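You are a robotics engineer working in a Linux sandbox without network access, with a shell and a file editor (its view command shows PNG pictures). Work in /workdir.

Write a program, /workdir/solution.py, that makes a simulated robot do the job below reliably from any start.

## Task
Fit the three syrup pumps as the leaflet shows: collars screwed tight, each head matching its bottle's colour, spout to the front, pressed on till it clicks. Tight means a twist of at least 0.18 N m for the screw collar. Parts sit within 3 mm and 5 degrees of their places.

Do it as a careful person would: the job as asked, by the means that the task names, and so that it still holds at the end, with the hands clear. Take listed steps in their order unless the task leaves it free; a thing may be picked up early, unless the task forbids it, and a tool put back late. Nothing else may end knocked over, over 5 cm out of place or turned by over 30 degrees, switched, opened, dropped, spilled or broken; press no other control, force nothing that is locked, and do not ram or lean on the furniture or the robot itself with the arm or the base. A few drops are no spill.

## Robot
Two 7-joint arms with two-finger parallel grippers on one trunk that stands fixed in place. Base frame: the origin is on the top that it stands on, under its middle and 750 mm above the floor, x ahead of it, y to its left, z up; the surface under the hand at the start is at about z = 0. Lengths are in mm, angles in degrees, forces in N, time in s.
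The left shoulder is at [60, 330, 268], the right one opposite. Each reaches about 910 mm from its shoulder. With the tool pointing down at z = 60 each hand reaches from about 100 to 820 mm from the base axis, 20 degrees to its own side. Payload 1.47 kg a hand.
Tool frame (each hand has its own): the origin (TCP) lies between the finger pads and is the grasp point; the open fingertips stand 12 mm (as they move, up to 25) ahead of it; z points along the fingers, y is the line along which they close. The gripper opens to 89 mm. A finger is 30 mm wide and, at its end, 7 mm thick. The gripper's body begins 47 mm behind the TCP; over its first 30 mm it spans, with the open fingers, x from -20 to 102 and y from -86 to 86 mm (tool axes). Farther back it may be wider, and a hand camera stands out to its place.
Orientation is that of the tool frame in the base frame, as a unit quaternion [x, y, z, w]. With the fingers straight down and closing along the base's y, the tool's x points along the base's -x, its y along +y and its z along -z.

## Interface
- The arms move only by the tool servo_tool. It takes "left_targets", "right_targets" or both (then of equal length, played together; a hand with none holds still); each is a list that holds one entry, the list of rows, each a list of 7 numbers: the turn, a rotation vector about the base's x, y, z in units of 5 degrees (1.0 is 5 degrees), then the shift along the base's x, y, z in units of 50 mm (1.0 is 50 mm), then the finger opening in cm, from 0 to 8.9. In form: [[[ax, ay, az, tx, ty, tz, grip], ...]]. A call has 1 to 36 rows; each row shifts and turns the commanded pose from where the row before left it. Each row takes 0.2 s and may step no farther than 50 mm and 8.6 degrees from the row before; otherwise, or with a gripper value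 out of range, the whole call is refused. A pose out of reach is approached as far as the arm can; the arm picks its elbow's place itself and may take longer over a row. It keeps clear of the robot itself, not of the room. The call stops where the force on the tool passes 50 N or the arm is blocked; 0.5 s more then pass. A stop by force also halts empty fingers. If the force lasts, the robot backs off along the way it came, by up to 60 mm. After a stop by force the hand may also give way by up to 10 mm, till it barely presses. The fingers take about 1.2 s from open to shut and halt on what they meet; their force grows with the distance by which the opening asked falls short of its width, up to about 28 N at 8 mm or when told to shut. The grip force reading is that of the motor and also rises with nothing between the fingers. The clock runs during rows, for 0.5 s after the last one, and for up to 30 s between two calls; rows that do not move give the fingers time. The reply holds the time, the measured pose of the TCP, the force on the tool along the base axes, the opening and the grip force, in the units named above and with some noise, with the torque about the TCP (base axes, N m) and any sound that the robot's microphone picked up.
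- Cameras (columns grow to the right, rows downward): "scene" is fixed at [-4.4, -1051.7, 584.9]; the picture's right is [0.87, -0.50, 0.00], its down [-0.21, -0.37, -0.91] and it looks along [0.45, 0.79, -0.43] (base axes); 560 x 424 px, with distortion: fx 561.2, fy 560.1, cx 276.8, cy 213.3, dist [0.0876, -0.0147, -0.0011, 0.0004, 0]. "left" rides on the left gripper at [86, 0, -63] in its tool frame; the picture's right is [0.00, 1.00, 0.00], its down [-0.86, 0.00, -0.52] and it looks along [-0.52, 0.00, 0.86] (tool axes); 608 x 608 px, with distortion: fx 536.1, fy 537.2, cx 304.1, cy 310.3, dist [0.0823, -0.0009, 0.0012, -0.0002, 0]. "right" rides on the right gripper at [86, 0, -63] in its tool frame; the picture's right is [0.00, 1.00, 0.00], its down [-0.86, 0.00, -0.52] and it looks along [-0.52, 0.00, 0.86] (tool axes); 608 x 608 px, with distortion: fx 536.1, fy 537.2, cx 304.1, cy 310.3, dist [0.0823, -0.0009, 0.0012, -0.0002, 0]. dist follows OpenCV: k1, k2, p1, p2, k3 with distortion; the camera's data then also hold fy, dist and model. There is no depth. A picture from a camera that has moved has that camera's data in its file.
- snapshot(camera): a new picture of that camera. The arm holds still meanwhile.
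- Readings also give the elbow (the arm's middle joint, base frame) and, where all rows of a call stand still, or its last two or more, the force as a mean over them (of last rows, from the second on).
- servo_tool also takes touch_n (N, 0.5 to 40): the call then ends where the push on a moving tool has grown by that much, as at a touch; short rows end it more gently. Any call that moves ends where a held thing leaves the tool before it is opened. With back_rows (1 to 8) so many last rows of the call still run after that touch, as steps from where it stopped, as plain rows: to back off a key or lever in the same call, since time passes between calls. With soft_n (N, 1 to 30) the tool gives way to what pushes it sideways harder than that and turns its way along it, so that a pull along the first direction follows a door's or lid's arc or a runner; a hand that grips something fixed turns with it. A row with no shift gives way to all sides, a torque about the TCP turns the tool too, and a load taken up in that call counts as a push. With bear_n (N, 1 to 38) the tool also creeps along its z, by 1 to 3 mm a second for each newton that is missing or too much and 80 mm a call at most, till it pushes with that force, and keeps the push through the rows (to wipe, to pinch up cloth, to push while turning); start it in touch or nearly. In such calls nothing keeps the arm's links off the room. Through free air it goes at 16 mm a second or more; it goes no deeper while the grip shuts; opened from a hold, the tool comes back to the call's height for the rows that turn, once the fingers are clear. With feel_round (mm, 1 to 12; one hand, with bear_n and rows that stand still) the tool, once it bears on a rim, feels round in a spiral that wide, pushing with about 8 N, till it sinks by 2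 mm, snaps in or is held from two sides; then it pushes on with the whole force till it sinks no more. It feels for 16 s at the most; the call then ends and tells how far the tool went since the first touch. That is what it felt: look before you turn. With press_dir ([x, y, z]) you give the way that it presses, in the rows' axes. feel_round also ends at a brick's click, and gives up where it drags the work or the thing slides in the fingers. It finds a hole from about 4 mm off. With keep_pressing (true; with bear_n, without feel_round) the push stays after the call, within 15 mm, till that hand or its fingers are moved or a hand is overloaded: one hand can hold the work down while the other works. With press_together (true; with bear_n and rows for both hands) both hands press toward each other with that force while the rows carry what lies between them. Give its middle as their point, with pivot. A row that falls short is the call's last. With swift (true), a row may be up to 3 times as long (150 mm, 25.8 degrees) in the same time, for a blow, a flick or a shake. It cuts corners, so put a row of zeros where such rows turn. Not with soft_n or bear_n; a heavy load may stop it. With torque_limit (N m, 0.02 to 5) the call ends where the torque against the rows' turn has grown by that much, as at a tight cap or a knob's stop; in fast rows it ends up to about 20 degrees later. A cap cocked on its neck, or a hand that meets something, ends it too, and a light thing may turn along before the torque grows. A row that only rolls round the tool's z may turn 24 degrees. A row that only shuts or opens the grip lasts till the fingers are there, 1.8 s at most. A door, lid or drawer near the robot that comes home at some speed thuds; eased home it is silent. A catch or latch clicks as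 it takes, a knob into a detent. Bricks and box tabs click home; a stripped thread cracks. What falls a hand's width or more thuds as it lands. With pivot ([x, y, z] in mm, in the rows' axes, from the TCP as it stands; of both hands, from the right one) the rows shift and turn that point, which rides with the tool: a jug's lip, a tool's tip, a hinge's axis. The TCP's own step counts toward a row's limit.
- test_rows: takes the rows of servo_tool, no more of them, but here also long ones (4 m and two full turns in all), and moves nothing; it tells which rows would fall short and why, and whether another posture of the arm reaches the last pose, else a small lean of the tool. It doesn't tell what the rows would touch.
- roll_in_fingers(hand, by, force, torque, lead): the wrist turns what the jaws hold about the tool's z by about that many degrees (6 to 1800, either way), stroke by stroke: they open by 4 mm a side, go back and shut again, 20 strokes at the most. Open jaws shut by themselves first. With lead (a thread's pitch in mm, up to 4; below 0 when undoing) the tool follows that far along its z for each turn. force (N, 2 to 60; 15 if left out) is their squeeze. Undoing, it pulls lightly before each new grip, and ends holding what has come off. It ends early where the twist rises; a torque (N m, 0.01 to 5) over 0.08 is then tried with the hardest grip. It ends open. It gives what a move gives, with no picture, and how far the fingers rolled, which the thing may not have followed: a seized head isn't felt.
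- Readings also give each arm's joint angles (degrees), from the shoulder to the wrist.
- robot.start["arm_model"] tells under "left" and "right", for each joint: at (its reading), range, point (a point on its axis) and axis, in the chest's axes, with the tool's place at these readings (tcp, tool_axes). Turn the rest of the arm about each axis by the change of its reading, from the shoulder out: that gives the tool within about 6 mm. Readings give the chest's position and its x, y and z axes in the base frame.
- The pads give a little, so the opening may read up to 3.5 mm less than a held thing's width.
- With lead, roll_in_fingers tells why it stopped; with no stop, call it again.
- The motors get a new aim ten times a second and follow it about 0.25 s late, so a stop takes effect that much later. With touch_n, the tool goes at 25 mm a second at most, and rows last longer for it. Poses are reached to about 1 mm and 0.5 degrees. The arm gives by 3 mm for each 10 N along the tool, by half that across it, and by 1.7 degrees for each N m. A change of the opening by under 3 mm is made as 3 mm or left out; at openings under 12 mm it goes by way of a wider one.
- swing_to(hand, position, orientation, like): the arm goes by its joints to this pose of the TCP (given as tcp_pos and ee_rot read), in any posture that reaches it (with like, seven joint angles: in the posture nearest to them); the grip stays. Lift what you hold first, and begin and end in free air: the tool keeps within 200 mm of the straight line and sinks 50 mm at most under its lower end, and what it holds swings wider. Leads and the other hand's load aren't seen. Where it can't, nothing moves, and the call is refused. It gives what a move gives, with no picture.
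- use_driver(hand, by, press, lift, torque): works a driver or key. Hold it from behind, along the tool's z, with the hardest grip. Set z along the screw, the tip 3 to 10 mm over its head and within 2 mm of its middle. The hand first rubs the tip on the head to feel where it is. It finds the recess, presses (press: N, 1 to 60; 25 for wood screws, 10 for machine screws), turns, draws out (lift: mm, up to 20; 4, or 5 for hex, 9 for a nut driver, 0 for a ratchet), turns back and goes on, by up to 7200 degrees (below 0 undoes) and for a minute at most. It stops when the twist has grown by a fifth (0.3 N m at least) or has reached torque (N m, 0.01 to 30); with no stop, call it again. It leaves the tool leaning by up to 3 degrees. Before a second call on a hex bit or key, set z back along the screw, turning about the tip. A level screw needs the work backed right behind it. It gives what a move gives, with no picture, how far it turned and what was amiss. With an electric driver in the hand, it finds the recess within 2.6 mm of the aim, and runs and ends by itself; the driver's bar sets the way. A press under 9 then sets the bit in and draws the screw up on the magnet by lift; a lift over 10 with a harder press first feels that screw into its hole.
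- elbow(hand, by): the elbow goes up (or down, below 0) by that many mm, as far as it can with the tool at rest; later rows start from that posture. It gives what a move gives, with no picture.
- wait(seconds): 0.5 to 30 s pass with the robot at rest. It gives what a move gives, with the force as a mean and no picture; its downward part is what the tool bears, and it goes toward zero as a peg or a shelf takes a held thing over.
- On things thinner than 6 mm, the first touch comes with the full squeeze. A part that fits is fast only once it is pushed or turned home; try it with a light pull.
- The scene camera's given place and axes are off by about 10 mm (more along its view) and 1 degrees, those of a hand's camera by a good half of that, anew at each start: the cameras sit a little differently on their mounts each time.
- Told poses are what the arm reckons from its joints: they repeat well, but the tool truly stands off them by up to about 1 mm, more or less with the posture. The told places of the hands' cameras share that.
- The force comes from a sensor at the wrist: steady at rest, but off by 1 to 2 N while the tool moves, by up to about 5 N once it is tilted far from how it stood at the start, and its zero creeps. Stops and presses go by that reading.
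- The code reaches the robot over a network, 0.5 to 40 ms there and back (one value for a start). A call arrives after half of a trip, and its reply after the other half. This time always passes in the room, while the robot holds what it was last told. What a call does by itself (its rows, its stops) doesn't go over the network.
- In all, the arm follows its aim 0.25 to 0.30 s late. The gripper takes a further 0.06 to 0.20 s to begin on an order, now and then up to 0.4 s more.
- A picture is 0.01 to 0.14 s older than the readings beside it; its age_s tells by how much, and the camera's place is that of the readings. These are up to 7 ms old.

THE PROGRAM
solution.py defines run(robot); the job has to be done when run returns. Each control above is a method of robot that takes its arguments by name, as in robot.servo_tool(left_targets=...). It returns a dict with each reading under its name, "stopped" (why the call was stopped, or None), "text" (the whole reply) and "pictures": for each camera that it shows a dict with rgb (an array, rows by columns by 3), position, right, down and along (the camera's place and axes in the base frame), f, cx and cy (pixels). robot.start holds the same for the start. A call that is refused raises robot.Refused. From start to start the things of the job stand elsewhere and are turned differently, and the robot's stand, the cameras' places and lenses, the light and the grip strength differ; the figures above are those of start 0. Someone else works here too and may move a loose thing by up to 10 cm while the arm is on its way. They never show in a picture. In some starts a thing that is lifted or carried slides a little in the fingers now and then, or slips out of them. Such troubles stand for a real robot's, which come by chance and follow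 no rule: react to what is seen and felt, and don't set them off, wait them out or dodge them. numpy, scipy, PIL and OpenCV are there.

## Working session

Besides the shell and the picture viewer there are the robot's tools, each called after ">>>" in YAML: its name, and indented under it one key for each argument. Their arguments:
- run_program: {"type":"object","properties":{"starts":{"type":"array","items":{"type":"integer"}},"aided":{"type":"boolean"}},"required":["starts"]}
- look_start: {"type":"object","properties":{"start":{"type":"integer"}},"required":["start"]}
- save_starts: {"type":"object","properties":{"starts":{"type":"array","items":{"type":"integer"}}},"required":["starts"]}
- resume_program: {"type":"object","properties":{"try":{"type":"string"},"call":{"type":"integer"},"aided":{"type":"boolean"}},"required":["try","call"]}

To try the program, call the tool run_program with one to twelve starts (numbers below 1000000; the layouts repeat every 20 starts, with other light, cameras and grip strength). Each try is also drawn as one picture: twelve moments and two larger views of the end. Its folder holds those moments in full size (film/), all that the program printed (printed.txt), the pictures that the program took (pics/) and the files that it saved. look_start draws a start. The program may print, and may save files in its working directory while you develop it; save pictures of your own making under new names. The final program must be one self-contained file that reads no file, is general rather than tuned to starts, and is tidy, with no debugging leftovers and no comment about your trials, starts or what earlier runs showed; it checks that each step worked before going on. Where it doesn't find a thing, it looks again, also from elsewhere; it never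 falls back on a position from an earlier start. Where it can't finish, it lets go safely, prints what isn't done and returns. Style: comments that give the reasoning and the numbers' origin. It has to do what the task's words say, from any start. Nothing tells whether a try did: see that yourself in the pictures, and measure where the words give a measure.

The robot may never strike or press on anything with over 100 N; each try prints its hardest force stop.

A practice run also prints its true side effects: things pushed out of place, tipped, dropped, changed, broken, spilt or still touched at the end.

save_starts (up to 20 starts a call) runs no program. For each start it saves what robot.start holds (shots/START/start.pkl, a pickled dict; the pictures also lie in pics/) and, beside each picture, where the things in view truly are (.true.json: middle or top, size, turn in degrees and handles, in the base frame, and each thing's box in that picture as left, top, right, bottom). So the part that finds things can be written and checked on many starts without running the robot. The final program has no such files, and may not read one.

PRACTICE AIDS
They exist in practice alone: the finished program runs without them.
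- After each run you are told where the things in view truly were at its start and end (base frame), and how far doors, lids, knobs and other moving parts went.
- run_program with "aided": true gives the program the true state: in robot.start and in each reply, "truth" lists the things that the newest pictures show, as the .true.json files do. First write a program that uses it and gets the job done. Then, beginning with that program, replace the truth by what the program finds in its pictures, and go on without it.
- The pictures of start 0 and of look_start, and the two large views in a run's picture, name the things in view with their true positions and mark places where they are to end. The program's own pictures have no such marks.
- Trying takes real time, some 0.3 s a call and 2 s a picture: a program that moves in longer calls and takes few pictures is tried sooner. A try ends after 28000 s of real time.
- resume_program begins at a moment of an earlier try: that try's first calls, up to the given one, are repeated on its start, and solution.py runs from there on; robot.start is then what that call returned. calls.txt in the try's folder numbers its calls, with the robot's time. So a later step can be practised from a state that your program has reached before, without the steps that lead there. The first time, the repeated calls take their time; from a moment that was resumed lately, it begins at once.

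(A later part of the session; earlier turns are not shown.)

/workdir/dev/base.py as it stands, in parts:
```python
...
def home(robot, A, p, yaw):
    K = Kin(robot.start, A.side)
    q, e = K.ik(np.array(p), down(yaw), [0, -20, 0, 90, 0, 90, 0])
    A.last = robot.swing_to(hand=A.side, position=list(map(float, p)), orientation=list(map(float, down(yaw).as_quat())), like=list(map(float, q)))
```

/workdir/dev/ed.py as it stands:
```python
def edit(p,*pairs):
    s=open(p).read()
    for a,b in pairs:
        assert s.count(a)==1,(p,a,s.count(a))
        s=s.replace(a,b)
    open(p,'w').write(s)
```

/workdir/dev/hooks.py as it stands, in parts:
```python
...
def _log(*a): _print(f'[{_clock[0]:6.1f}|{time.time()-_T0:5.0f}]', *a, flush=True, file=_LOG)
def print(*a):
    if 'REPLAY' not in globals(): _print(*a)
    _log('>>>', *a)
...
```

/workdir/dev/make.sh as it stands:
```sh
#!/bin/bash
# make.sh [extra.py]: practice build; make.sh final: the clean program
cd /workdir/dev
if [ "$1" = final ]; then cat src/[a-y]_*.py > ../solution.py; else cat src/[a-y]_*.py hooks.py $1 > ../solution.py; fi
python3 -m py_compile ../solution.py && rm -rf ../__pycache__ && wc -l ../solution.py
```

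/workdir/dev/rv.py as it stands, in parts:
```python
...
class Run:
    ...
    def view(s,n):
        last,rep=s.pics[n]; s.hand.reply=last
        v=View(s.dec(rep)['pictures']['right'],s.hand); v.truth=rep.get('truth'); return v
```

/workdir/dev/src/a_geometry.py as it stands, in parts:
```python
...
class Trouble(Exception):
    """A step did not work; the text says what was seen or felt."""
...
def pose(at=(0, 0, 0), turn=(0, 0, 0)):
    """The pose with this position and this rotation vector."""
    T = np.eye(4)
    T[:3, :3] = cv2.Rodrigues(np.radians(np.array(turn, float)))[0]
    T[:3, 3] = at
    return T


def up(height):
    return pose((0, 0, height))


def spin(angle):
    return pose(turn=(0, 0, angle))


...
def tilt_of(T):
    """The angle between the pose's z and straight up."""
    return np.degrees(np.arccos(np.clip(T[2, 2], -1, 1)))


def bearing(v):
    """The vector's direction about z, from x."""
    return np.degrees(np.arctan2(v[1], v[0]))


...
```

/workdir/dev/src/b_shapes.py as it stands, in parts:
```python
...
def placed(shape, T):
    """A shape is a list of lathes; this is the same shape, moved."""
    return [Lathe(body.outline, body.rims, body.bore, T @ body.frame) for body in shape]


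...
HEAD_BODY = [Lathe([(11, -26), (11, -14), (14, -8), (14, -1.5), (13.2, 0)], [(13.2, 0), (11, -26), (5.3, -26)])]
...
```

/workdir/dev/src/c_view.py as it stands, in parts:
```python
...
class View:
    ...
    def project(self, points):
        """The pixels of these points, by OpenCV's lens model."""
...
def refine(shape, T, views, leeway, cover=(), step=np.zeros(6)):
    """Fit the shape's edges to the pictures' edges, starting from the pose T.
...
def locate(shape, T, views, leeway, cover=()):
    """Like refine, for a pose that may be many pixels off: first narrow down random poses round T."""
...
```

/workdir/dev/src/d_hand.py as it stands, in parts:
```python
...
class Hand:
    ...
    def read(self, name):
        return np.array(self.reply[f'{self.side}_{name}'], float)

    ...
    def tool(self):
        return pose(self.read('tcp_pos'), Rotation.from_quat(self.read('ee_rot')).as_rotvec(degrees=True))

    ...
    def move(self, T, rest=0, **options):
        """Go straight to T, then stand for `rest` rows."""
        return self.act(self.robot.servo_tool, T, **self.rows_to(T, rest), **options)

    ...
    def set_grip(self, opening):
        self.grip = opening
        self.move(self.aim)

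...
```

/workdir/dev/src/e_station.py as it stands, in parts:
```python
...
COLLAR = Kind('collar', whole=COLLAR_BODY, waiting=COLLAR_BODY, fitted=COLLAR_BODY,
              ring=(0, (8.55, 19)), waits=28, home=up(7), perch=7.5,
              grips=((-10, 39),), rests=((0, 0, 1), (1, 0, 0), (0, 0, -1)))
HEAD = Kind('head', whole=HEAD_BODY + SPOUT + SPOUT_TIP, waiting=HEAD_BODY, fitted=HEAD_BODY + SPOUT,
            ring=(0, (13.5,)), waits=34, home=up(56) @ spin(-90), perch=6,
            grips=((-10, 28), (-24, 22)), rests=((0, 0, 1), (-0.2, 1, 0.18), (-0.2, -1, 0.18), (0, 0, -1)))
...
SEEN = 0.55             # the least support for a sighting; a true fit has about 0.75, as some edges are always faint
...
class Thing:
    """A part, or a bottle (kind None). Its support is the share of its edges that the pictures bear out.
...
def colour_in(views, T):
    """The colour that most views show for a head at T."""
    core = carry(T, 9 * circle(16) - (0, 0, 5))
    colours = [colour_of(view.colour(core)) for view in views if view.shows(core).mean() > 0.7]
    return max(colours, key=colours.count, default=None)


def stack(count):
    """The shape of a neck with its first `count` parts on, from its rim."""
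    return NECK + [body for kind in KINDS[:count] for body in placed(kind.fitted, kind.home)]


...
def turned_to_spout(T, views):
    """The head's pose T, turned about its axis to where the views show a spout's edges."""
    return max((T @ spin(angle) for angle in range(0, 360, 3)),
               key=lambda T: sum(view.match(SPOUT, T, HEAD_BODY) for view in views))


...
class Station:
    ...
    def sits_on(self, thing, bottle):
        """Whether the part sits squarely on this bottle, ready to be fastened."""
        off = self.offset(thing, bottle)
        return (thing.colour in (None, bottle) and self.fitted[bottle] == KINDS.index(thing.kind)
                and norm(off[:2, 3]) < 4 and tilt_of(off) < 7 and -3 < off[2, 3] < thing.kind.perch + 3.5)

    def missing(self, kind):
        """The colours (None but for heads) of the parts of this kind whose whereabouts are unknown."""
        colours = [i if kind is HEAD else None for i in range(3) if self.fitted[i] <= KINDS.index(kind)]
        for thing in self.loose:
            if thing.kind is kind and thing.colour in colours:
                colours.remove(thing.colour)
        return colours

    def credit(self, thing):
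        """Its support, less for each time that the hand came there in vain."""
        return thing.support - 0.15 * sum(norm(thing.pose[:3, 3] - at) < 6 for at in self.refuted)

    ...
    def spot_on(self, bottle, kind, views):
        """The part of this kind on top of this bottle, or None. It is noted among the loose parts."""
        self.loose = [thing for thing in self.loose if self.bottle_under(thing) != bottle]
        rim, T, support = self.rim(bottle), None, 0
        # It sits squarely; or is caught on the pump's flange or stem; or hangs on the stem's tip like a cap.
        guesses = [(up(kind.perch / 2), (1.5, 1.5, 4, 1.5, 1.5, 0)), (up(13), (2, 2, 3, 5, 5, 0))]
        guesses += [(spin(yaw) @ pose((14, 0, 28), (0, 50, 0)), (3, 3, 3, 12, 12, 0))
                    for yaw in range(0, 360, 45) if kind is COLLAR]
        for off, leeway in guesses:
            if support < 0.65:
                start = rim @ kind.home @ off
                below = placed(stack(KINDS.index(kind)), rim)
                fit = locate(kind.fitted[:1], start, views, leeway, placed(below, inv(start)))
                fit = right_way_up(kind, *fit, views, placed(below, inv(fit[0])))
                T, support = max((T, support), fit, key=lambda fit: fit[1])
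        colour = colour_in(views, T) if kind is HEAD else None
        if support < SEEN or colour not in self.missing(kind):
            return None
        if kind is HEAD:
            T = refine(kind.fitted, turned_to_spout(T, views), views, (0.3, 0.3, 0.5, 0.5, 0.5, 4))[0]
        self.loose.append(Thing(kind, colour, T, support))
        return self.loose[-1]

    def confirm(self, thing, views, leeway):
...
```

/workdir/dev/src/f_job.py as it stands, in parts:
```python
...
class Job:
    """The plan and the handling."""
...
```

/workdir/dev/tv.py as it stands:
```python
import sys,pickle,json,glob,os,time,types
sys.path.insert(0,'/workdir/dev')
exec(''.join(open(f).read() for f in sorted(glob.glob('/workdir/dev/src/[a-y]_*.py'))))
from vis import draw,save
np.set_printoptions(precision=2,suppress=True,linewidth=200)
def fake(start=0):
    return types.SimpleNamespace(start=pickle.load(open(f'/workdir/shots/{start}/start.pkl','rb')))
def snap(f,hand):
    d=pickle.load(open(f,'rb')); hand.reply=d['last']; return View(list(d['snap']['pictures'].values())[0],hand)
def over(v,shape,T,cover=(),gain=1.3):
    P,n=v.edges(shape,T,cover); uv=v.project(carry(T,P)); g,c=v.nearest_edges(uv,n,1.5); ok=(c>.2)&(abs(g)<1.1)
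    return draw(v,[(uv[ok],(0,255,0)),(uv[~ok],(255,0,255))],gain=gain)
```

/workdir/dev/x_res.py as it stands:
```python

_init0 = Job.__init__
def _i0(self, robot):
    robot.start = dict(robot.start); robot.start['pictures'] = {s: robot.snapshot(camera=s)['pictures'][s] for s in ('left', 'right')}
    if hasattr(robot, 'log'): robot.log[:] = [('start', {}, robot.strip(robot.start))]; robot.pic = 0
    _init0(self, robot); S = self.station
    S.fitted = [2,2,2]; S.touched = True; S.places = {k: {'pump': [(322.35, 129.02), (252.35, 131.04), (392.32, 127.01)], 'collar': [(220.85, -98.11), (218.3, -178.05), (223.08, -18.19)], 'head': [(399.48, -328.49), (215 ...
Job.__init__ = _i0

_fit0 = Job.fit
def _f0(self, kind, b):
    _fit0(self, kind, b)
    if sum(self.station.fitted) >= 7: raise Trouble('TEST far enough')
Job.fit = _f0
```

```bash
cd /workdir; grep -n "DROP\|>>>\|TRUE\|SURVEY\|^\[.*\]      \(collar\|head\|pump\)\|locate\[reach" runs/037_start224/log.txt | sed -n 1,140p | cut -c1-190 | tail -90
```

```text
350:[ 640.2| 1029]      head 2 [ 401.25 -357.63   34.11] tilt 0.0 yaw -32.9 s 0.81 n 6
351:[ 640.2| 1029]      head 0 [ 337.35 -359.08   34.05] tilt 0.0 yaw -156.7 s 0.81 n 6
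352:[ 640.2| 1029]      collar None [ 225.61 -201.63   27.83] tilt 91.1 yaw 32.7 s 0.84 n 0
353:[ 640.2| 1029]    TRUE screw collar [218.0, -208.0, 28.0] -56.0 90
355:[ 682.5| 1061]     locate[reach] moved [ 0.43 -0.19 -0.59] [-0.05  0.21 -0.  ] support 0.93
357:[ 686.3| 1065]     locate[reach] moved [0.3  0.15 0.08] [ 0.06 -0.13  0.  ] support 0.79
386:[ 869.8| 1400]     locate[reach] moved [-2.23  1.02  1.34] [ 0.01  0.93 -0.  ] support 0.84
388:[ 873.6| 1404]     locate[reach] moved [ 1.38 -0.55 -0.27] [-0.17  0.11  0.  ] support 0.69
393:[ 881.6| 1417] DROP collar [ 217.3 -200.2  259.6]
395:[ 886.0| 1421] >>> Green bottle: TEST the part slipped out of the fingers.
424:[ 919.9| 1480] SURVEY rack [ 427.77 -138.55  141.42] [  -1.46    0.   -176.98] fitted [2, 2, 1]
425:[ 919.9| 1480]      collar None [ 312.63 -146.97  185.73] tilt 44.0 yaw -177.0 s 0.55 n 0
426:[ 919.9| 1480]      head 2 [ 401.1  -357.62   34.02] tilt 0.0 yaw -32.9 s 0.79 n 4
427:[ 919.9| 1480]      head 1 [ 245.22 -364.74   33.91] tilt 0.0 yaw 147.1 s 0.80 n 3
428:[ 919.9| 1480]      head 0 [ 337.14 -359.26   33.72] tilt 0.0 yaw -157.2 s 0.80 n 3
429:[ 919.9| 1480]    TRUE screw collar [705.0, -137.0, 13.0] -14.0 102
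431:[ 945.3| 1501]     locate[reach] moved [ 0.6   1.44 -1.25] [ 0.71 -1.23 -0.  ] support 0.23
432:[ 945.3| 1501] >>> Green bottle: the collar is not as it was seen.
538:[1013.0| 1642] SURVEY rack [ 427.94 -138.59  141.38] [  -1.48   -0.07 -176.99] fitted [2, 2, 1]
539:[1013.0| 1642]      head 1 [ 245.59 -364.62   34.4 ] tilt 0.0 yaw 147.6 s 0.82 n 6
540:[1013.0| 1642]      head 0 [ 337.32 -359.13   34.15] tilt 0.0 yaw -156.8 s 0.81 n 6
541:[1013.0| 1642]      head 2 [ 401.28 -357.52   34.14] tilt 0.0 yaw -33.3 s 0.81 n 5
542:[1013.0| 1642]      collar None [202.9   99.26  19.42] tilt 96.2 yaw 1.5 s 0.67 n 0
543:[1013.0| 1642]    TRUE screw collar [705.0, -137.0, 13.0] -14.0 102
545:[1056.4| 1686]     locate[reach] moved [ 0.48  6.52 -0.32] [ 3.21 -1.65 -0.  ] support 0.14
546:[1056.4| 1686] >>> Green bottle: the collar is not as it was seen.
652:[1125.2| 1849] SURVEY rack [ 427.74 -138.5   141.36] [  -1.5     0.09 -176.97] fitted [2, 2, 1]
653:[1125.2| 1849]      head 2 [ 401.05 -357.62   33.96] tilt 0.0 yaw -32.8 s 0.79 n 7
654:[1125.2| 1849]      head 1 [ 245.4  -364.65   34.17] tilt 0.0 yaw 147.6 s 0.80 n 6
655:[1125.2| 1849]      head 0 [ 337.25 -359.06   34.03] tilt 0.0 yaw -156.5 s 0.81 n 6
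656:[1125.2| 1849]      collar None [291.49 146.24  27.85] tilt 85.3 yaw 92.9 s 0.66 n 0
657:[1125.2| 1849]    TRUE screw collar [705.0, -137.0, 13.0] -14.0 102
659:[1169.1| 1886]     locate[reach] moved [ 1.11 -5.02 -3.36] [ 0.54 -0.08 -0.  ] support 0.19
660:[1169.1| 1886] >>> Green bottle: the collar is not as it was seen.
766:[1242.5| 2041] SURVEY rack [ 427.79 -138.56  141.37] [  -1.45    0.01 -176.95] fitted [2, 2, 1]
767:[1242.5| 2041]      head 1 [ 245.57 -364.66   34.13] tilt 0.0 yaw 147.6 s 0.82 n 6
768:[1242.5| 2041]      head 2 [ 401.16 -357.5    34.06] tilt 0.0 yaw -32.8 s 0.80 n 6
769:[1242.5| 2041]      head 0 [ 337.26 -359.02   33.99] tilt 0.0 yaw -156.6 s 0.82 n 6
770:[1242.5| 2041]      collar None [203.72 100.17  27.55] tilt 96.1 yaw 1.4 s 0.65 n 0
771:[1242.5| 2041]    TRUE screw collar [705.0, -137.0, 13.0] -14.0 102
773:[1284.7| 2081]     locate[reach] moved [ 1.    0.27 -6.08] [ 0.11 -1.87 -0.  ] support 0.09
774:[1284.7| 2082] >>> Green bottle: the collar is not as it was seen.
803:[1318.7| 2133] SURVEY rack [ 427.84 -138.43  141.45] [  -1.43    0.03 -177.02] fitted [2, 2, 1]
804:[1318.7| 2133]      collar None [ 313.24 -148.22  185.9 ] tilt 44.0 yaw -177.1 s 0.56 n 0
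805:[1318.7| 2133]      head 2 [ 401.15 -357.25   34.1 ] tilt 0.0 yaw -33.2 s 0.80 n 5
806:[1318.7| 2133]      head 1 [ 245.18 -364.51   34.03] tilt 0.0 yaw 147.3 s 0.80 n 3
807:[1318.7| 2133]      head 0 [ 337.03 -358.98   33.93] tilt 0.0 yaw -157.0 s 0.81 n 3
808:[1318.7| 2133]    TRUE screw collar [705.0, -137.0, 13.0] -14.0 102
810:[1344.6| 2156]     locate[reach] moved [0.66 1.48 1.54] [ 2.16 -1.83 -0.  ] support 0.26
811:[1344.6| 2156] >>> Green bottle: the collar is not as it was seen.
840:[1375.8| 2206] SURVEY rack [ 427.84 -138.55  141.54] [  -1.48    0.08 -176.95] fitted [2, 2, 1]
841:[1375.8| 2206]      collar None [ 312.97 -147.08  186.64] tilt 44.1 yaw -176.9 s 0.56 n 0
842:[1375.8| 2206]      head 2 [ 401.26 -357.49   34.28] tilt 0.0 yaw -33.0 s 0.76 n 4
843:[1375.8| 2206]      head 1 [ 245.31 -364.81   33.95] tilt 0.0 yaw 147.2 s 0.78 n 3
844:[1375.8| 2206]      head 0 [ 337.21 -359.36   33.79] tilt 0.0 yaw -157.2 s 0.80 n 3
845:[1375.8| 2206]    TRUE screw collar [705.0, -137.0, 13.0] -14.0 102
847:[1399.8| 2225]     locate[reach] moved [ 1.44  1.98 -0.98] [ 1.14 -0.51 -0.  ] support 0.26
848:[1399.8| 2225] >>> Green bottle: the collar is not as it was seen.
954:[1464.9| 2360] SURVEY rack [ 427.83 -138.53  141.38] [  -1.49    0.06 -176.98] fitted [2, 2, 1]
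955:[1464.9| 2360]      head 2 [ 401.13 -357.65   33.94] tilt 0.0 yaw -32.9 s 0.81 n 6
956:[1464.9| 2360]      head 1 [ 245.5  -364.63   34.3 ] tilt 0.0 yaw 147.7 s 0.81 n 6
957:[1464.9| 2360]      head 0 [ 337.25 -359.05   34.01] tilt 0.0 yaw -156.5 s 0.80 n 6
958:[1464.9| 2360]      collar None [257.35 144.38  28.17] tilt 85.2 yaw 92.7 s 0.64 n 0
959:[1464.9| 2360]    TRUE screw collar [705.0, -137.0, 13.0] -14.0 102
961:[1509.0| 2394]     locate[reach] moved [ 0.06  3.9  -1.25] [ 1.31 -6.67  0.  ] support 0.19
962:[1509.0| 2394] >>> Green bottle: the collar is not as it was seen.
1068:[1578.3| 2553] SURVEY rack [ 427.74 -138.61  141.52] [  -1.49    0.01 -176.98] fitted [2, 2, 1]
1069:[1578.3| 2553]      head 1 [ 245.46 -364.61   34.26] tilt 0.0 yaw 147.6 s 0.83 n 6
1070:[1578.3| 2553]      head 0 [ 337.23 -359.08   34.23] tilt 0.0 yaw -156.6 s 0.80 n 6
1071:[1578.3| 2553]      head 2 [ 401.19 -357.5    34.31] tilt 0.0 yaw -33.0 s 0.77 n 5
1072:[1578.3| 2553]      collar None [183.11  98.31  21.63] tilt 84.0 yaw 1.5 s 0.68 n 0
1073:[1578.3| 2553]    TRUE screw collar [705.0, -137.0, 13.0] -14.0 102
1075:[1621.3| 2589]     locate[reach] moved [ 1.04  2.03 -1.35] [ 1.02 -0.91 -0.  ] support 0.09
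1076:[1621.3| 2589] >>> Green bottle: the collar is not as it was seen.
1182:[1689.1| 2733] SURVEY rack [ 427.89 -138.53  141.41] [  -1.5     0.08 -176.95] fitted [2, 2, 1]
1183:[1689.1| 2733]      head 1 [ 245.57 -364.65   33.95] tilt 0.0 yaw 147.7 s 0.81 n 6
1184:[1689.1| 2733]      head 2 [ 401.27 -357.55   34.05] tilt 0.0 yaw -32.9 s 0.79 n 6
1185:[1689.1| 2733]      head 0 [ 337.36 -359.06   33.93] tilt 0.0 yaw -156.6 s 0.80 n 6
1186:[1689.1| 2733]    TRUE screw collar [705.0, -137.0, 13.0] -14.0 102
1187:[1689.1| 2733] >>> Green bottle: no collar is seen where the hand can take it.
1293:[1783.9| 2918] SURVEY rack [ 427.72 -138.48  141.34] [  -1.45    0.04 -176.96] fitted [2, 2, 1]
1294:[1783.9| 2918]      head 1 [ 245.42 -364.66   34.28] tilt 0.0 yaw 147.8 s 0.82 n 6
1295:[1783.9| 2918]      head 2 [ 401.2  -357.66   33.98] tilt 0.0 yaw -32.9 s 0.79 n 6
1296:[1783.9| 2918]      head 0 [ 337.3  -359.06   33.99] tilt 0.0 yaw -156.5 s 0.80 n 6
1297:[1783.9| 2918]    TRUE screw collar [705.0, -137.0, 13.0] -14.0 102
1299:[1827.5| 2948]     locate[reach] moved [-0.31  0.26  0.25] [ 0.06 -0.32  0.22] support 0.8
1301:[1831.3| 2952]     locate[reach] moved [0.09 0.03 0.2 ] [-0.34 -0.42  0.15] support 0.74
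1359:[1957.8| 3149]     locate[reach] moved [ 0.04 -0.23 -0.22] [-0.16  0.32  0.32] support 0.85
1361:[1961.5| 3153]     locate[reach] moved [0.06 0.03 0.26] [0.09 0.44 0.02] support 0.84
1366:[1968.8| 3163] DROP head [ 247.9 -366.4  127.5]
```

```bash
cd /workdir; n=$(grep -n "no head is seen" runs/037_start237/log.txt | head -1 | cut -d: -f1); sed -n "$((n-110)),$((n+3))p" runs/037_start237/log.txt | grep -v "step\|    pic" | cut -c1-200
```

```text
[1991.8| 3172]     locate[check_hold] moved [-0.26  0.25 -1.14] [ 0.04  0.32 -0.15] support 0.67
[1991.8| 3172] PICKED head 1 [ 229.95 -208.61   23.41] tilt 82.6 yaw 32.9 s 0.80 n 0 w 21.6 tool z [-0.39  0.55 -0.74] [ -1.5 -23.4   6.2 167.   40.8  68.7  33.6]
[2000.0| 3183]     locate[check_hold] moved [-0.12  0.11  0.35] [ 0.09 -0.2  -0.21] support 0.65
[2000.0| 3184]     locate[track_rack] moved [0.38 1.02 0.19] [-0.2  -0.    0.91] support 0.79
[2003.0| 3188]     locate[check_hold] moved [-0.04 -0.    0.07] [ 0.08 -0.1  -0.03] support 0.61
[2003.0| 3189]     locate[track_rack] moved [0.39 0.62 0.19] [-0.12 -0.2   0.36] support 0.76
[2009.4| 3205] lined up 1 off [ 0.7   0.37 15.62] [-0.03 -0.03 -0.13] tool z [ 0.63 -0.1  -0.77]
[2010.7| 3208]   call 944 servo_tool heard None stopped stopped in row 1 (right hand): the force on the tool changed [409.5, -60.9, 190.9] [-0.8, 2.9, -1.5] w 21.6  
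[2025.5| 3250] press: 15 [409.6 -60.5 185.3] F [-0.28 -1.02 15.14] 
[2051.2| 3294]     locate[spot_on] moved [ 1.97 -0.56  1.83] [ 0.17  0.04 -0.  ] support 0.73
[2051.2| 3296]     locate[track_rack] moved [-1.08 -1.54 -0.47] [ 0.12  0.25 -1.32] support 0.79
[2051.2| 3296] EXAMINE head 1 off [0.32 0.25 5.28] [0.43 0.01 0.61] 0.73 rack yaw 158.6 | true [438.0, -46.0, 189.0] yaw 160.0 tilt 1
[2055.1| 3298]       grip 0 -> 0.0
[2061.4| 3305]   call 980 servo_tool heard None stopped stopped in row 1 (right hand): the force on the tool changed [433.2, -65.5, 226.1] [-0.5, 0.0, 0.4] w 0.0  
[2070.8| 3336]   call 987 servo_tool heard snap stopped None [433.1, -65.4, 221.1] [-1.7, -0.6, 14.3] w 0.0  
[2070.8| 3336] press: 48 [433.1 -65.4 221.1] F [-1.81 -1.43 15.09] snap
[2088.2| 3352]     locate[spot_on] moved [ 0.54  0.52 -2.42] [ 0.    0.13 -0.  ] support 0.76
[2088.2| 3354]     locate[track_rack] moved [ 0.08 -0.12 -0.17] [ 0.11 -0.02  0.03] support 0.77
[2088.2| 3354] EXAMINE head 1 off [0.32 0.46 0.74] [-0.02  0.03  0.27] 0.76 rack yaw 158.6 | true [438.0, -46.0, 184.0] yaw 160.0 tilt 1
[2107.7| 3369]     locate[reach] moved [-0.4  -0.76 -0.22] [-0.03 -0.52 -0.21] support 0.81
[2111.4| 3373]     locate[reach] moved [ 0.19 -0.08  0.47] [ 0.11  0.28 -0.09] support 0.75
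[2114.0| 3376]       grip 0 -> 27.6
[2115.5| 3378]   call 1011 servo_tool heard None stopped stopped in row 2 (right hand): the held thing left the tool; [416.9, -331.7, 71.3] [0.5, 0.1, -0.4] w 0.0  
[2120.4| 3382] >>> Green bottle: the part slipped out of the fingers.
[2154.6| 3416]     locate[spot_on] moved [ 2.21 -1.86  3.58] [ 0.05 -0.06  0.  ] support 0.14
[2154.6| 3416]     locate[spot_on] moved [ 0.27 -0.5   1.44] [-0.76 -0.46  0.  ] support 0.12
[2154.6| 3419]     locate[track_rack] moved [ 0.26 -0.21 -0.29] [ 0.19 -0.18 -0.03] support 0.69
[2154.6| 3423]     locate[confirm] moved [-0.13 -0.02  0.1 ] [0. 0. 0.] support 0.83
[2154.6| 3424]     locate[confirm] moved [-0.    0.03 -0.2 ] [ 0.    0.   -0.02] support 0.82
[2154.6| 3424] SURVEY rack [431.55 -64.95 141.63] [  0.92   0.09 158.57] fitted [3, 3, 2]
[2154.6| 3424]      head 2 [ 421.22 -329.19   34.65] tilt 0.0 yaw -129.0 s 0.82 n 3
[2176.2| 3441]     locate[reach] moved [ 0.31 -0.79 -0.4 ] [-0.25  0.91  0.64] support 0.82
[2180.0| 3445]     locate[reach] moved [ 0.24 -0.08  0.26] [-0.   0.4  0.2] support 0.68
[2182.8| 3449]       grip 0 -> 27.6
[2186.2| 3454]     locate[check_hold] moved [ 0.72 -0.17 -0.85] [ 0.06 -0.34  0.66] support 0.78
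[2186.2| 3454] PICKED head 2 [ 420.2  -329.08   34.51] tilt 1.3 yaw -128.2 s 0.82 n 3 w 27.6 tool z [ 0.14  0.19 -0.97] [ -1.4 -12.8  -3.  155.8  20.5  31.6 -73. ]
[2196.1| 3466]     locate[check_hold] moved [ 0.01 -0.02  0.05] [ 0.04 -0.01 -0.4 ] support 0.74
[2196.1| 3467]     locate[track_rack] moved [-0.72 -0.35 -0.4 ] [0.13 0.02 0.09] support 0.74
[2199.3| 3473]     locate[check_hold] moved [ 0.02  0.03 -0.03] [ 0.03  0.03 -0.07] support 0.75
[2199.3| 3474]     locate[track_rack] moved [ 0.11 -0.27 -0.18] [ 0.06 -0.14 -0.04] support 0.78
[2201.2| 3479] DROP head [345.9 -27.1 225.2]
[2205.4| 3485] >>> Green bottle: TEST the part slipped out of the fingers.
[2238.9| 3518]     locate[spot_on] moved [ 0.78 -1.65  3.44] [-0.08 -0.21  0.  ] support 0.17
[2238.9| 3519]     locate[spot_on] moved [ 1.82 -2.8  -5.33] [0.46 3.84 0.  ] support 0.17
[2238.9| 3522]     locate[track_rack] moved [ 0.18  0.23 -0.55] [ 0.14 -0.1   0.05] support 0.64
[2266.1| 3551]     locate[spot_on] moved [ 0.87 -1.62  3.72] [-0.08 -0.32  0.  ] support 0.16
[2266.1| 3551]     locate[spot_on] moved [ 1.77 -3.18 -4.48] [-0.56  3.84  0.  ] support 0.17
[2266.1| 3554]     locate[track_rack] moved [ 0.    0.01 -0.02] [ 0.03 -0.01  0.  ] support 0.64
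[2266.1| 3580] SURVEY rack [431.38 -65.08 141.88] [  0.9    0.2  158.56] fitted [3, 3, 2]
[2266.1| 3580]    TRUE pump head [357.0, -13.0, 190.0] 153.0 28
[2266.1| 3580] >>> Green bottle: no head is seen where the hand can take it.
```

```bash
cd /workdir; n=$(grep -n "no head is seen" runs/037_start237/log.txt | head -1 | cut -d: -f1); sed -n "$((n-45)),$((n))p" runs/037_start237/log.txt | grep  "pic" | tr '\n' ' '; ls runs/037_start237/pics | sed -n '1,3p;$p'; cat dev/rv.py; cat dev/mont.py; cat dev/rp.py
```

```text
[2154.6| 3416]     pic 205 (call 1038) [2176.2| 3441]     pic 206 (call 1044) [2180.0| 3445]     pic 207 (call 1047) [2186.2| 3454]     pic 208 (call 1053) [2196.1| 3466]     pic 209 (call 1060) [2199.3| 3473]     pic 210 (call 1063) [2213.5| 3492]     pic 211 (call 1074) [2216.1| 3494]     pic 212 (call 1077) [2218.5| 3497]     pic 213 (call 1080) [2222.3| 3500]     pic 214 (call 1083) [2230.7| 3511]     pic 215 (call 1086) [2234.8| 3515]     pic 216 (call 1089) [2238.9| 3518]     pic 217 (call 1092) [2250.7| 3535]     pic 218 (call 1095) [2253.2| 3537]     pic 219 (call 1098) [2256.3| 3540]     pic 220 (call 1101) [2258.9| 3543]     pic 221 (call 1104) [2261.8| 3546]     pic 222 (call 1107) [2266.1| 3550]     pic 223 (call 1110) 000_left.json
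000_left.png
000_right.json
997_right.png
exec(open('/workdir/dev/tv.py').read())
import re
class Run:
    def __init__(s,name):
        s.name=name; s.log=pickle.loads(b''.join(open(f,'rb').read() for f in sorted(glob.glob(f'/workdir/runs/{name}/replay.*'))))
        s.text=open([f for f in glob.glob(f'/workdir/runs/{name}/**/*.txt',recursive=True) if f.endswith('log.txt')].__add__([f'/workdir/runs/{name}/printed.txt'])[0]).read()
        start=s.dec(s.log[0][2]); s.job=Job(types.SimpleNamespace(start=start)); s.hand=s.job.hand
        m=re.findall(r'calibrate \S+ \[(.*?)\] \[(.*?)\]',s.text)
        if m: s.hand.mount=s.hand.told_mount@pose(*[[float(x) for x in a.split()] for a in m[-1]])
        s.pics=[None]; last=start
        for name,kw,rep in s.log[1:]:
            if name=='snapshot': s.pics.append((last,rep))
            elif isinstance(rep,dict) and 'right_tcp_pos' in rep: last=rep
        m=re.findall(r'SURVEY rack \[(.*?)\] \[(.*?)\]',s.text)
        s.racks=[pose(*[[float(x) for x in a.split()] for a in q]) for q in m]
    def dec(s,rep):
        rep=dict(rep); rep['pictures']={k:{**v,'rgb':cv2.imdecode(v['rgb'],1)} for k,v in rep['pictures'].items()}; return rep
    def view(s,n):
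        last,rep=s.pics[n]; s.hand.reply=last
        v=View(s.dec(rep)['pictures']['right'],s.hand); v.truth=rep.get('truth'); return v
import sys,pickle,glob
from PIL import Image,ImageDraw
def mont(files,out,cols=3,scale=1):
    ims=[]
    for f in files:
        if f.endswith('.pkl'):
            d=pickle.load(open(f,'rb')); p=list(d['snap']['pictures'].values())[0]; im=Image.fromarray(p['rgb'])
        else: im=Image.open(f).convert('RGB')
        if scale!=1: im=im.resize((int(im.width*scale),int(im.height*scale)),Image.LANCZOS)
        ImageDraw.Draw(im).text((4,4),f.split('/')[-1],fill=(255,255,0)); ims.append(im)
    w=max(i.width for i in ims);h=max(i.height for i in ims)
    M=Image.new('RGB',(w*cols,h*((len(ims)+cols-1)//cols)))
    for i,im in enumerate(ims): M.paste(im,((i%cols)*w,(i//cols)*h))
    M.save(out)
if __name__=='__main__':
    mont(sys.argv[4:],sys.argv[1],int(sys.argv[2]),float(sys.argv[3]))
# replay a recorded run through its own solution.py (or the current build), with extra code
import sys,glob,pickle,cv2,numpy as np
class Refused(Exception): pass
class Done(BaseException): pass
class Replay:
    Refused=Refused
    def __init__(s,name):
        s.log=pickle.loads(b''.join(open(f,'rb').read() for f in sorted(glob.glob(f'/workdir/runs/{name}/replay.*')))); s.start=s.dec(s.log[0][2]); s.i=0
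    def dec(s,rep):
        rep=dict(rep)
        if rep.get('pictures'): rep['pictures']={k:{**v,'rgb':cv2.imdecode(v['rgb'],1)} for k,v in rep['pictures'].items()}
        return rep
    def __getattr__(s,name):
        def call(**kw):
            s.i+=1
            if s.i>=len(s.log) or s.log[s.i][0]!=name: raise Done(f'diverged at {s.i}: {name}')
            rep=s.log[s.i][2]
            if isinstance(rep,str): raise Refused(rep)
            return s.dec(rep)
        return call
def replay(name,extra='',src=None,quiet=True):
    G={'REPLAY':1,'__name__':'__main__'}
    exec(open(src or f'/workdir/runs/{name}/solution.py').read(),G)
    if quiet: G['_log']=lambda *a:None
    exec(extra,G)
    try: G['run'](Replay(name))
    except Done as e: print(e)
    return G
```

View /workdir/runs/037_start237/film.png

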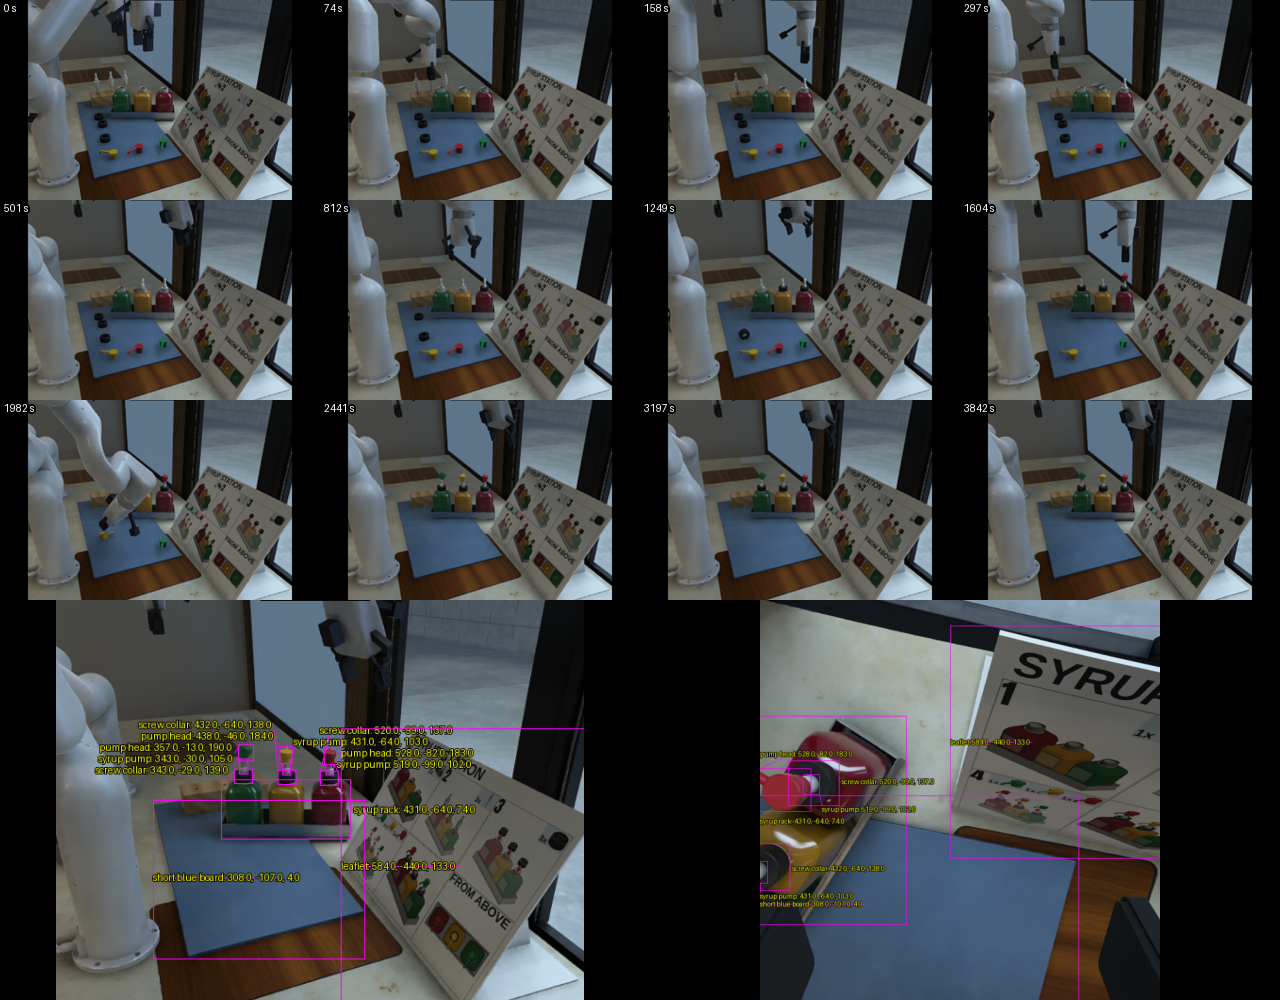

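```bash
cd /workdir/dev && export OMP_NUM_THREADS=1 && cat > t38.py <<'E'
exec(open('/workdir/dev/rv.py').read())
R=Run('037_start237'); S=R.job.station; S.rack=pose([431.38,-65.08,141.88],[0.9,0.2,158.56]); S.fitted=[3,3,2]; S.touched=True
views=[R.view(n) for n in (215,216,217)]
rim=S.rim(2)
best=[]
for yaw in range(0,360,30):
    start=rim@HEAD.home@spin(yaw)@pose((8,0,15),(0,25,0))
    below=placed(stack(2),rim)
    T,s=locate(HEAD_BODY,start,views,(3,3,3,8,8,0),placed(below,inv(start)))
    best.append((s,yaw,T)); off=inv(rim@HEAD.home)@T; print(yaw,round(s,2),off[:3,3],tilt_of(off),bearing(off[:3,2]))
s,yaw,T=max(best,key=lambda b:b[0])
ims=[]
for v in views:
    c=v.project(T[:3,3]).astype(int); im=np.array(over(v,HEAD_BODY,T)); k=im.shape[0]/608
    im=np.pad(im,((int(120*k),)*2,(int(120*k),)*2,(0,0)))
    ims.append(cv2.resize(im[int(c[1]*k):int((c[1]+240)*k),int(c[0]*k):int((c[0]+240)*k)],(480,480)))
cv2.imwrite('m.png',np.hstack(ims)[...,::-1])
E
python3 t38.py
```

```text
0 0.25 [ 5.41 -8.52 10.04] 31.534919942076723 9.510102501804646
30 0.18 [ 4.17 -1.18  7.88] 16.63177778281886 33.02781213840937
60 0.21 [ 3.53  1.02 12.48] 31.22474726805743 93.74435561255842
90 0.13 [ 2.92  2.21 11.16] 27.30059367439962 86.46581533941247
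120 0.2 [ 1.98  0.81 13.65] 34.10956401551989 103.88081539405175
150 0.23 [-3.17 -0.28 11.13] 40.968445497776784 138.92068253711264
180 0.23 [-7.07 -9.59 17.95] 32.86641684123267 169.0860119978942
210 0.29 [  0.66 -10.22  10.79] 27.474369072255545 -156.78826065697478
240 0.51 [  3.01 -11.83   6.73] 25.795239869775237 -88.87690362442342
270 0.75 [  3.89 -11.76   6.55] 26.689709022905383 -69.03265144415768
300 0.77 [  3.93 -11.72   6.52] 26.679141850376087 -68.5993230090713
330 0.54 [  4.03 -10.73   6.99] 18.908116291000564 -56.70396395307647Traceback (most recent call last):
  File "/workdir/dev/t38.py", line 16, in <module>
    ims.append(cv2.resize(im[int(c[1]*k):int((c[1]+240)*k),int(c[0]*k):int((c[0]+240)*k)],(480,480)))
               ~~~~~~~~~~^^^^^^^^^^^^^^^^^^^^^^^^^^^^^^^^^^^^^^^^^^^^^^^^^^^^^^^^^^^^^^^^^^^^^^^^^^^
cv2.error: OpenCV(4.12.0) /io/opencv/modules/imgproc/src/resize.cpp:4208: error: (-215:Assertion failed) !ssize.empty() in function 'resize'
```

```bash
cd /workdir/dev && python3 - <<'E'
from ed import edit
edit('src/e_station.py',
('''        guesses += [(spin(yaw) @ pose((14, 0, 28), (0, 50, 0)), (3, 3, 3, 12, 12, 0))
                    for yaw in range(0, 360, 45) if kind is COLLAR]
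''','''        caps = {COLLAR: pose((14, 0, 28), (0, 50, 0)), HEAD: pose((12, 0, 7), (0, 27, 0))}
        guesses += [(spin(yaw) @ caps[kind], (3, 3, 3, 12, 12, 0)) for yaw in range(0, 360, 45) if kind in caps]
'''),
('''        colour = colour_in(views, T) if kind is HEAD else None
        if support < SEEN or colour not in self.missing(kind):
            return None
        if kind is HEAD:
            T = refine(kind.fitted, turned_to_spout(T, views), views, (0.3, 0.3, 0.5, 0.5, 0.5, 4))[0]
        self.loose.append(Thing(kind, colour, T, support))
        return self.loose[-1]
''','''        thing = Thing(kind, colour_in(views, T) if kind is HEAD else None, T, support)
        support = support if self.sits_on(thing, bottle) else self.credit(thing)
        if support < SEEN or thing.colour not in self.missing(kind):
            return None
        if kind is HEAD:
            thing.pose = refine(kind.fitted, turned_to_spout(T, views), views, (0.3, 0.3, 0.5, 0.5, 0.5, 4))[0]
        self.loose.append(thing)
        return thing
'''))
E
cat mkres.py; sed -n '1060,1078p' /workdir/runs/037_start237/calls.txt | cut -c1-160
```

```text
# mkres.py RUN "[2,2,1]" [stop_after] : practice build that takes the job up from a resumed moment
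import sys,re,os
run,fitted=sys.argv[1:3]; text=open(f'/workdir/runs/{run}/log.txt').read()
places={k:[tuple(float(x) for x in m.split())[:2] for m in re.findall(k+r' \S+ \[(.*?)\] tilt',text)[:3]] for k in('pump','collar','head')}
open('x_res.py','w').write(f'''
_init0 = Job.__init__
def _i0(self, robot):
    robot.start = dict(robot.start); robot.start['pictures'] = {{s: robot.snapshot(camera=s)['pictures'][s] for s in ('left', 'right')}}
    if hasattr(robot, 'log'): robot.log[:] = [('start', {{}}, robot.strip(robot.start))]; robot.pic = 0
    _init0(self, robot); S = self.station
    S.fitted = {fitted}; S.touched = True; S.places = {{k: {places}[k.name] for k in KINDS}}
Job.__init__ = _i0
''' + (f'''
_fit0 = Job.fit
def _f0(self, kind, b):
    _fit0(self, kind, b)
    if sum(self.station.fitted) >= {sys.argv[3]}: raise Trouble('TEST far enough')
Job.fit = _f0
''' if len(sys.argv)>3 else ''))
os.system('./make.sh x_res.py')
1060 2196.1 s snapshot
1061 2197.2 s test_rows
1062 2199.3 s servo_tool
1063 2199.3 s snapshot
1064 2200.4 s test_rows
1065 2201.2 s servo_tool
1066 2203.1 s servo_tool
1067 2203.9 s servo_tool
1068 2205.4 s servo_tool
1069 2205.4 s test_rows
1070 2206.8 s servo_tool
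1071 2208.7 s servo_tool
1072 2212.6 s swing_to
1073 2213.5 s servo_tool
1074 2213.5 s snapshot
1075 2215.1 s swing_to
1076 2216.1 s servo_tool
1077 2216.1 s snapshot
1078 2217.5 s swing_to
```

```bash
cd /workdir/dev && python3 mkres.py 037_start237 "[3,3,2]"
```

```text
1637 ../solution.py
```

>>> resume_program:
  try: "037_start237"
  call: 1071
  aided: true

```text
start 237: the program ran to its end; ended at 3442 s after 444 calls; force stops 0; side effects: none; picture: runs/038_start237/film.png
truly, at the start (base frame, mm): syrup rack middle [429.0, -64.0, 74.0], turned 159.0 degrees; syrup pump middle [258.0, 123.0, 92.0], turned -90.0 degrees; syrup pump middle [328.0, 123.0, 92.0], turned -90.0 degrees; syrup pump middle [398.0, 123.0, 92.0], turned -90.0 degrees; screw collar middle [233.0, -27.0, 18.0], turned -90.0 degrees; pump head middle [308.0, -338.0, 21.0], turned -70.0 degrees; screw collar middle [237.0, -100.0, 18.0], turned 90.0 degrees; pump head middle [218.0, -321.0, 21.0], turned -125.0 degrees; screw collar middle [227.0, -214.0, 18.0], turned 3.0 degrees; pump head middle [408.0, -348.0, 21.0], turned -30.0 degrees; pump holder middle [328.0, 123.0, 36.0], turned -90.0 degrees; leaflet middle [584.0, -440.0, 133.0], turned -91.0 degrees; short blue board middle [308.0, -107.0, 4.0], turned -90.0 degrees
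truly, at the end (base frame, mm): syrup rack middle [431.0, -64.0, 74.0], turned 159.0 degrees; syrup pump middle [432.0, -63.0, 103.0], turned -134.0 degrees; syrup pump middle [520.0, -99.0, 102.0], turned -93.0 degrees; syrup pump middle [343.0, -30.0, 105.0], turned -158.0 degrees; screw collar middle [343.0, -29.0, 139.0], turned 51.0 degrees; pump head middle [528.0, -81.0, 183.0], turned 159.0 degrees; screw collar middle [521.0, -98.0, 137.0], turned 6.0 degrees; pump head middle [238.0, -408.0, 21.0], turned -146.0 degrees; screw collar middle [432.0, -64.0, 138.0], turned 48.0 degrees; pump head middle [479.0, -272.0, 9.0], turned -131.0 degrees; short blue board middle [308.0, -107.0, 4.0], turned -90.0 degrees; pump holder middle [328.0, 123.0, 36.0], turned -90.0 degrees; leaflet middle [584.0, -440.0, 133.0], turned -91.0 degrees
Green bottle: the pictures do not agree on where things are.
Green bottle: the pictures do not agree on where things are.
Green bottle: the pictures do not agree on where things are.
Green bottle: the pictures do not agree on where things are.
Green bottle: the pictures do not agree on where things are.
Green bottle: the pictures do not agree on where things are.
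Green bottle: the pictures do not agree on where things are.
Green bottle: the pictures do not agree on where things are.
Green bottle: the pictures do not agree on where things are.
Green bottle: the pictures do not agree on where things are.
Green bottle: the pictures do not agree on where things are.
Green bottle: the pictures do not agree on where things are.
Green bottle: the pictures do not agree on where things are.
Green bottle: the pictures do not agree on where things are.
Green bottle: the pictures do not agree on where things are.
Green bottle: the pictures do not agree on where things are.
Green bottle: the pictures do not agree on where things are.
Green bottle: the pictures do not agree on where things are.
Green bottle: the pictures do not agree on where things are.
Green bottle: the pictures do not agree on where things are.
Not done on the green bottle: head.
```

```bash
cd /workdir/dev && for r in 211 212 216; do grep -n "EXAMINE collar\|>>>" ../runs/032_start$r/log.txt | tail -4 | cut -c1-120; n=$(grep -n "EXAMINE collar 2" ../runs/032_start$r/log.txt | tail -1 | cut -d: -f1); sed -n "$((n-4)),$((n))p" ../runs/032_start$r/log.txt | grep pic; echo; done
cat > x_cap.py <<'E'

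# ---- practice: let each head go just over its stem
_DONE = set()
_line_up = Job.line_up
def _lu(self, bottle):
    home = _line_up(self, bottle)
    if self.held.kind is HEAD and bottle not in _DONE:
        _DONE.add(bottle); hand = self.hand
        hand.move(pose([(0.8, 0.3, 0), (0, -0.5, 6), (-1.2, 0.8, 1)][bottle]) @ hand.aim, rest=2)
        _log('DROP head', hand.tool[:3, 3]); hand.grip = self.width + 12
        try: hand.move(hand.aim, rest=8)
        except Trouble: pass
        hand.move(hand.aim @ up(-60)); hand.set_grip(0)
        raise Trouble('TEST the part slipped out of the fingers')
    return home
Job.line_up = _lu
E
```

```text
150:[ 486.4|  759] EXAMINE collar 1 off [ 0.3  -0.05  8.75] [-0.16  0.74  0.08] 0.77 rack yaw -166.8 | true [441.0, -66.
160:[ 607.2|  968] EXAMINE collar 1 off [ 0.18 -0.12 -0.19] [-0.3   0.45  0.48] 0.77 rack yaw -167.3 | true [441.0, -66.
181:[ 667.3| 1040] EXAMINE collar 2 off [ 0.08 -0.14  8.65] [0.52 0.04 0.14] 0.83 rack yaw -167.4 | true [349.0, -87.0, 
194:[ 787.8| 1286] EXAMINE collar 2 off [ 0.1   0.05 -0.3 ] [0.23 0.3  0.14] 0.8 rack yaw -167.5 | true [349.0, -87.0, 1
[ 781.2| 1279]     pic 54 (call 335)
[ 787.8| 1285]     pic 55 (call 338)

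150:[ 502.3|  781] EXAMINE collar 1 off [ 0.29 -0.31  8.69] [ 0.25 -0.56 -0.01] 0.79 rack yaw 156.8 | true [438.0, -24.0
162:[ 622.9| 1018] EXAMINE collar 1 off [ 0.39 -0.16 -0.01] [-0.06 -0.03  0.08] 0.82 rack yaw 156.7 | true [438.0, -24.0
183:[ 686.0| 1092] EXAMINE collar 2 off [ 0.35 -0.14  8.12] [ 0.1   0.01 -0.06] 0.82 rack yaw 156.7 | true [351.0, 13.0,
195:[ 807.4| 1331] EXAMINE collar 2 off [ 0.36  0.01 -0.91] [-0.04 -0.46  0.05] 0.77 rack yaw 156.6 | true [351.0, 13.0,
[ 800.8| 1323]     pic 54 (call 348)
[ 807.4| 1329]     pic 55 (call 351)

150:[ 482.3|  774] EXAMINE collar 1 off [-0.17 -0.21  8.44] [0.03 0.36 0.11] 0.81 rack yaw -70.9 | true [359.0, -186.0, 
167:[ 610.3| 1024] EXAMINE collar 1 off [-0.17 -0.32 -0.11] [ 0.45 -0.03  0.01] 0.79 rack yaw -70.9 | true [359.0, -186.
192:[ 680.5| 1115] EXAMINE collar 2 off [0.04 0.39 8.11] [0.05 0.31 0.75] 0.8 rack yaw -71.4 | true [389.0, -276.0, 149.
205:[ 803.5| 1376] EXAMINE collar 2 off [ 0.1  -0.03 -0.24] [-0.04  0.3  -0.05] 0.82 rack yaw -71.3 | true [389.0, -276.
[ 797.2| 1369]     pic 54 (call 350)
[ 803.5| 1374]     pic 55 (call 353)
```

```bash
cd /workdir/dev && python3 mkres.py 032_start216 "[2,2,2]" && ./make.sh "x_res.py x_cap.py"
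```

```text
1637 ../solution.py
1653 ../solution.py
```

>>> resume_program:
  try: "032_start216"
  call: 353
  aided: true

```text
start 216: the program ran to its end; ended at 2773 s after 1002 calls; force stops 0; side effects: none; picture: runs/039_start216/film.png
truly, at the start (base frame, mm): syrup rack middle [359.0, -186.0, 76.0], turned -71.0 degrees; syrup pump middle [265.0, 79.0, 92.0], turned -93.0 degrees; syrup pump middle [335.0, 75.0, 92.0], turned -93.0 degrees; syrup pump middle [404.0, 72.0, 92.0], turned -93.0 degrees; screw collar middle [232.0, -70.0, 18.0], turned -93.0 degrees; pump head middle [292.0, -385.0, 21.0], turned -73.0 degrees; screw collar middle [217.0, -130.0, 18.0], turned -68.0 degrees; pump head middle [204.0, -363.0, 21.0], turned -128.0 degrees; screw collar middle [225.0, -230.0, 18.0], turned -93.0 degrees; pump head middle [392.0, -399.0, 21.0], turned -33.0 degrees; pump holder middle [335.0, 75.0, 36.0], turned -93.0 degrees; short blue board middle [303.0, -153.0, 4.0], turned -93.0 degrees; leaflet middle [585.0, -470.0, 133.0], turned -90.0 degrees
truly, at the end (base frame, mm): syrup rack middle [359.0, -186.0, 76.0], turned -71.0 degrees; syrup pump middle [389.0, -276.0, 105.0], turned -103.0 degrees; syrup pump middle [358.0, -186.0, 105.0], turned -90.0 degrees; syrup pump middle [328.0, -96.0, 105.0], turned -90.0 degrees; screw collar middle [389.0, -276.0, 140.0], turned -126.0 degrees; pump head middle [310.0, -102.0, 186.0], turned -72.0 degrees; screw collar middle [359.0, -186.0, 140.0], turned 48.0 degrees; pump head middle [340.0, -193.0, 186.0], turned -71.0 degrees; screw collar middle [328.0, -96.0, 140.0], turned -159.0 degrees; pump head middle [371.0, -282.0, 185.0], turned -70.0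 degrees; short blue board middle [304.0, -153.0, 4.0], turned -93.0 degrees; leaflet middle [585.0, -470.0, 133.0], turned -90.0 degrees; pump holder middle [335.0, 76.0, 36.0], turned -93.0 degrees
Red bottle: TEST the part slipped out of the fingers.
Yellow bottle: TEST the part slipped out of the fingers.
Yellow bottle: the head had to be laid down elsewhere first.
Yellow bottle: the head is not as it was seen.
Green bottle: TEST the part slipped out of the fingers.
Green bottle: the head had to be laid down elsewhere first.
Green bottle: no head is seen where the hand can take it.
Green bottle: no head is seen where the hand can take it.
Green bottle: no head is seen where the hand can take it.
Green bottle: no head is seen where the hand can take it.
Green bottle: no head is seen where the hand can take it.
Green bottle: no head is seen where the hand can take it.
Green bottle: no head is seen where the hand can take it.
Green bottle: the right hand was held up at [ 290. -407.   60.].
```

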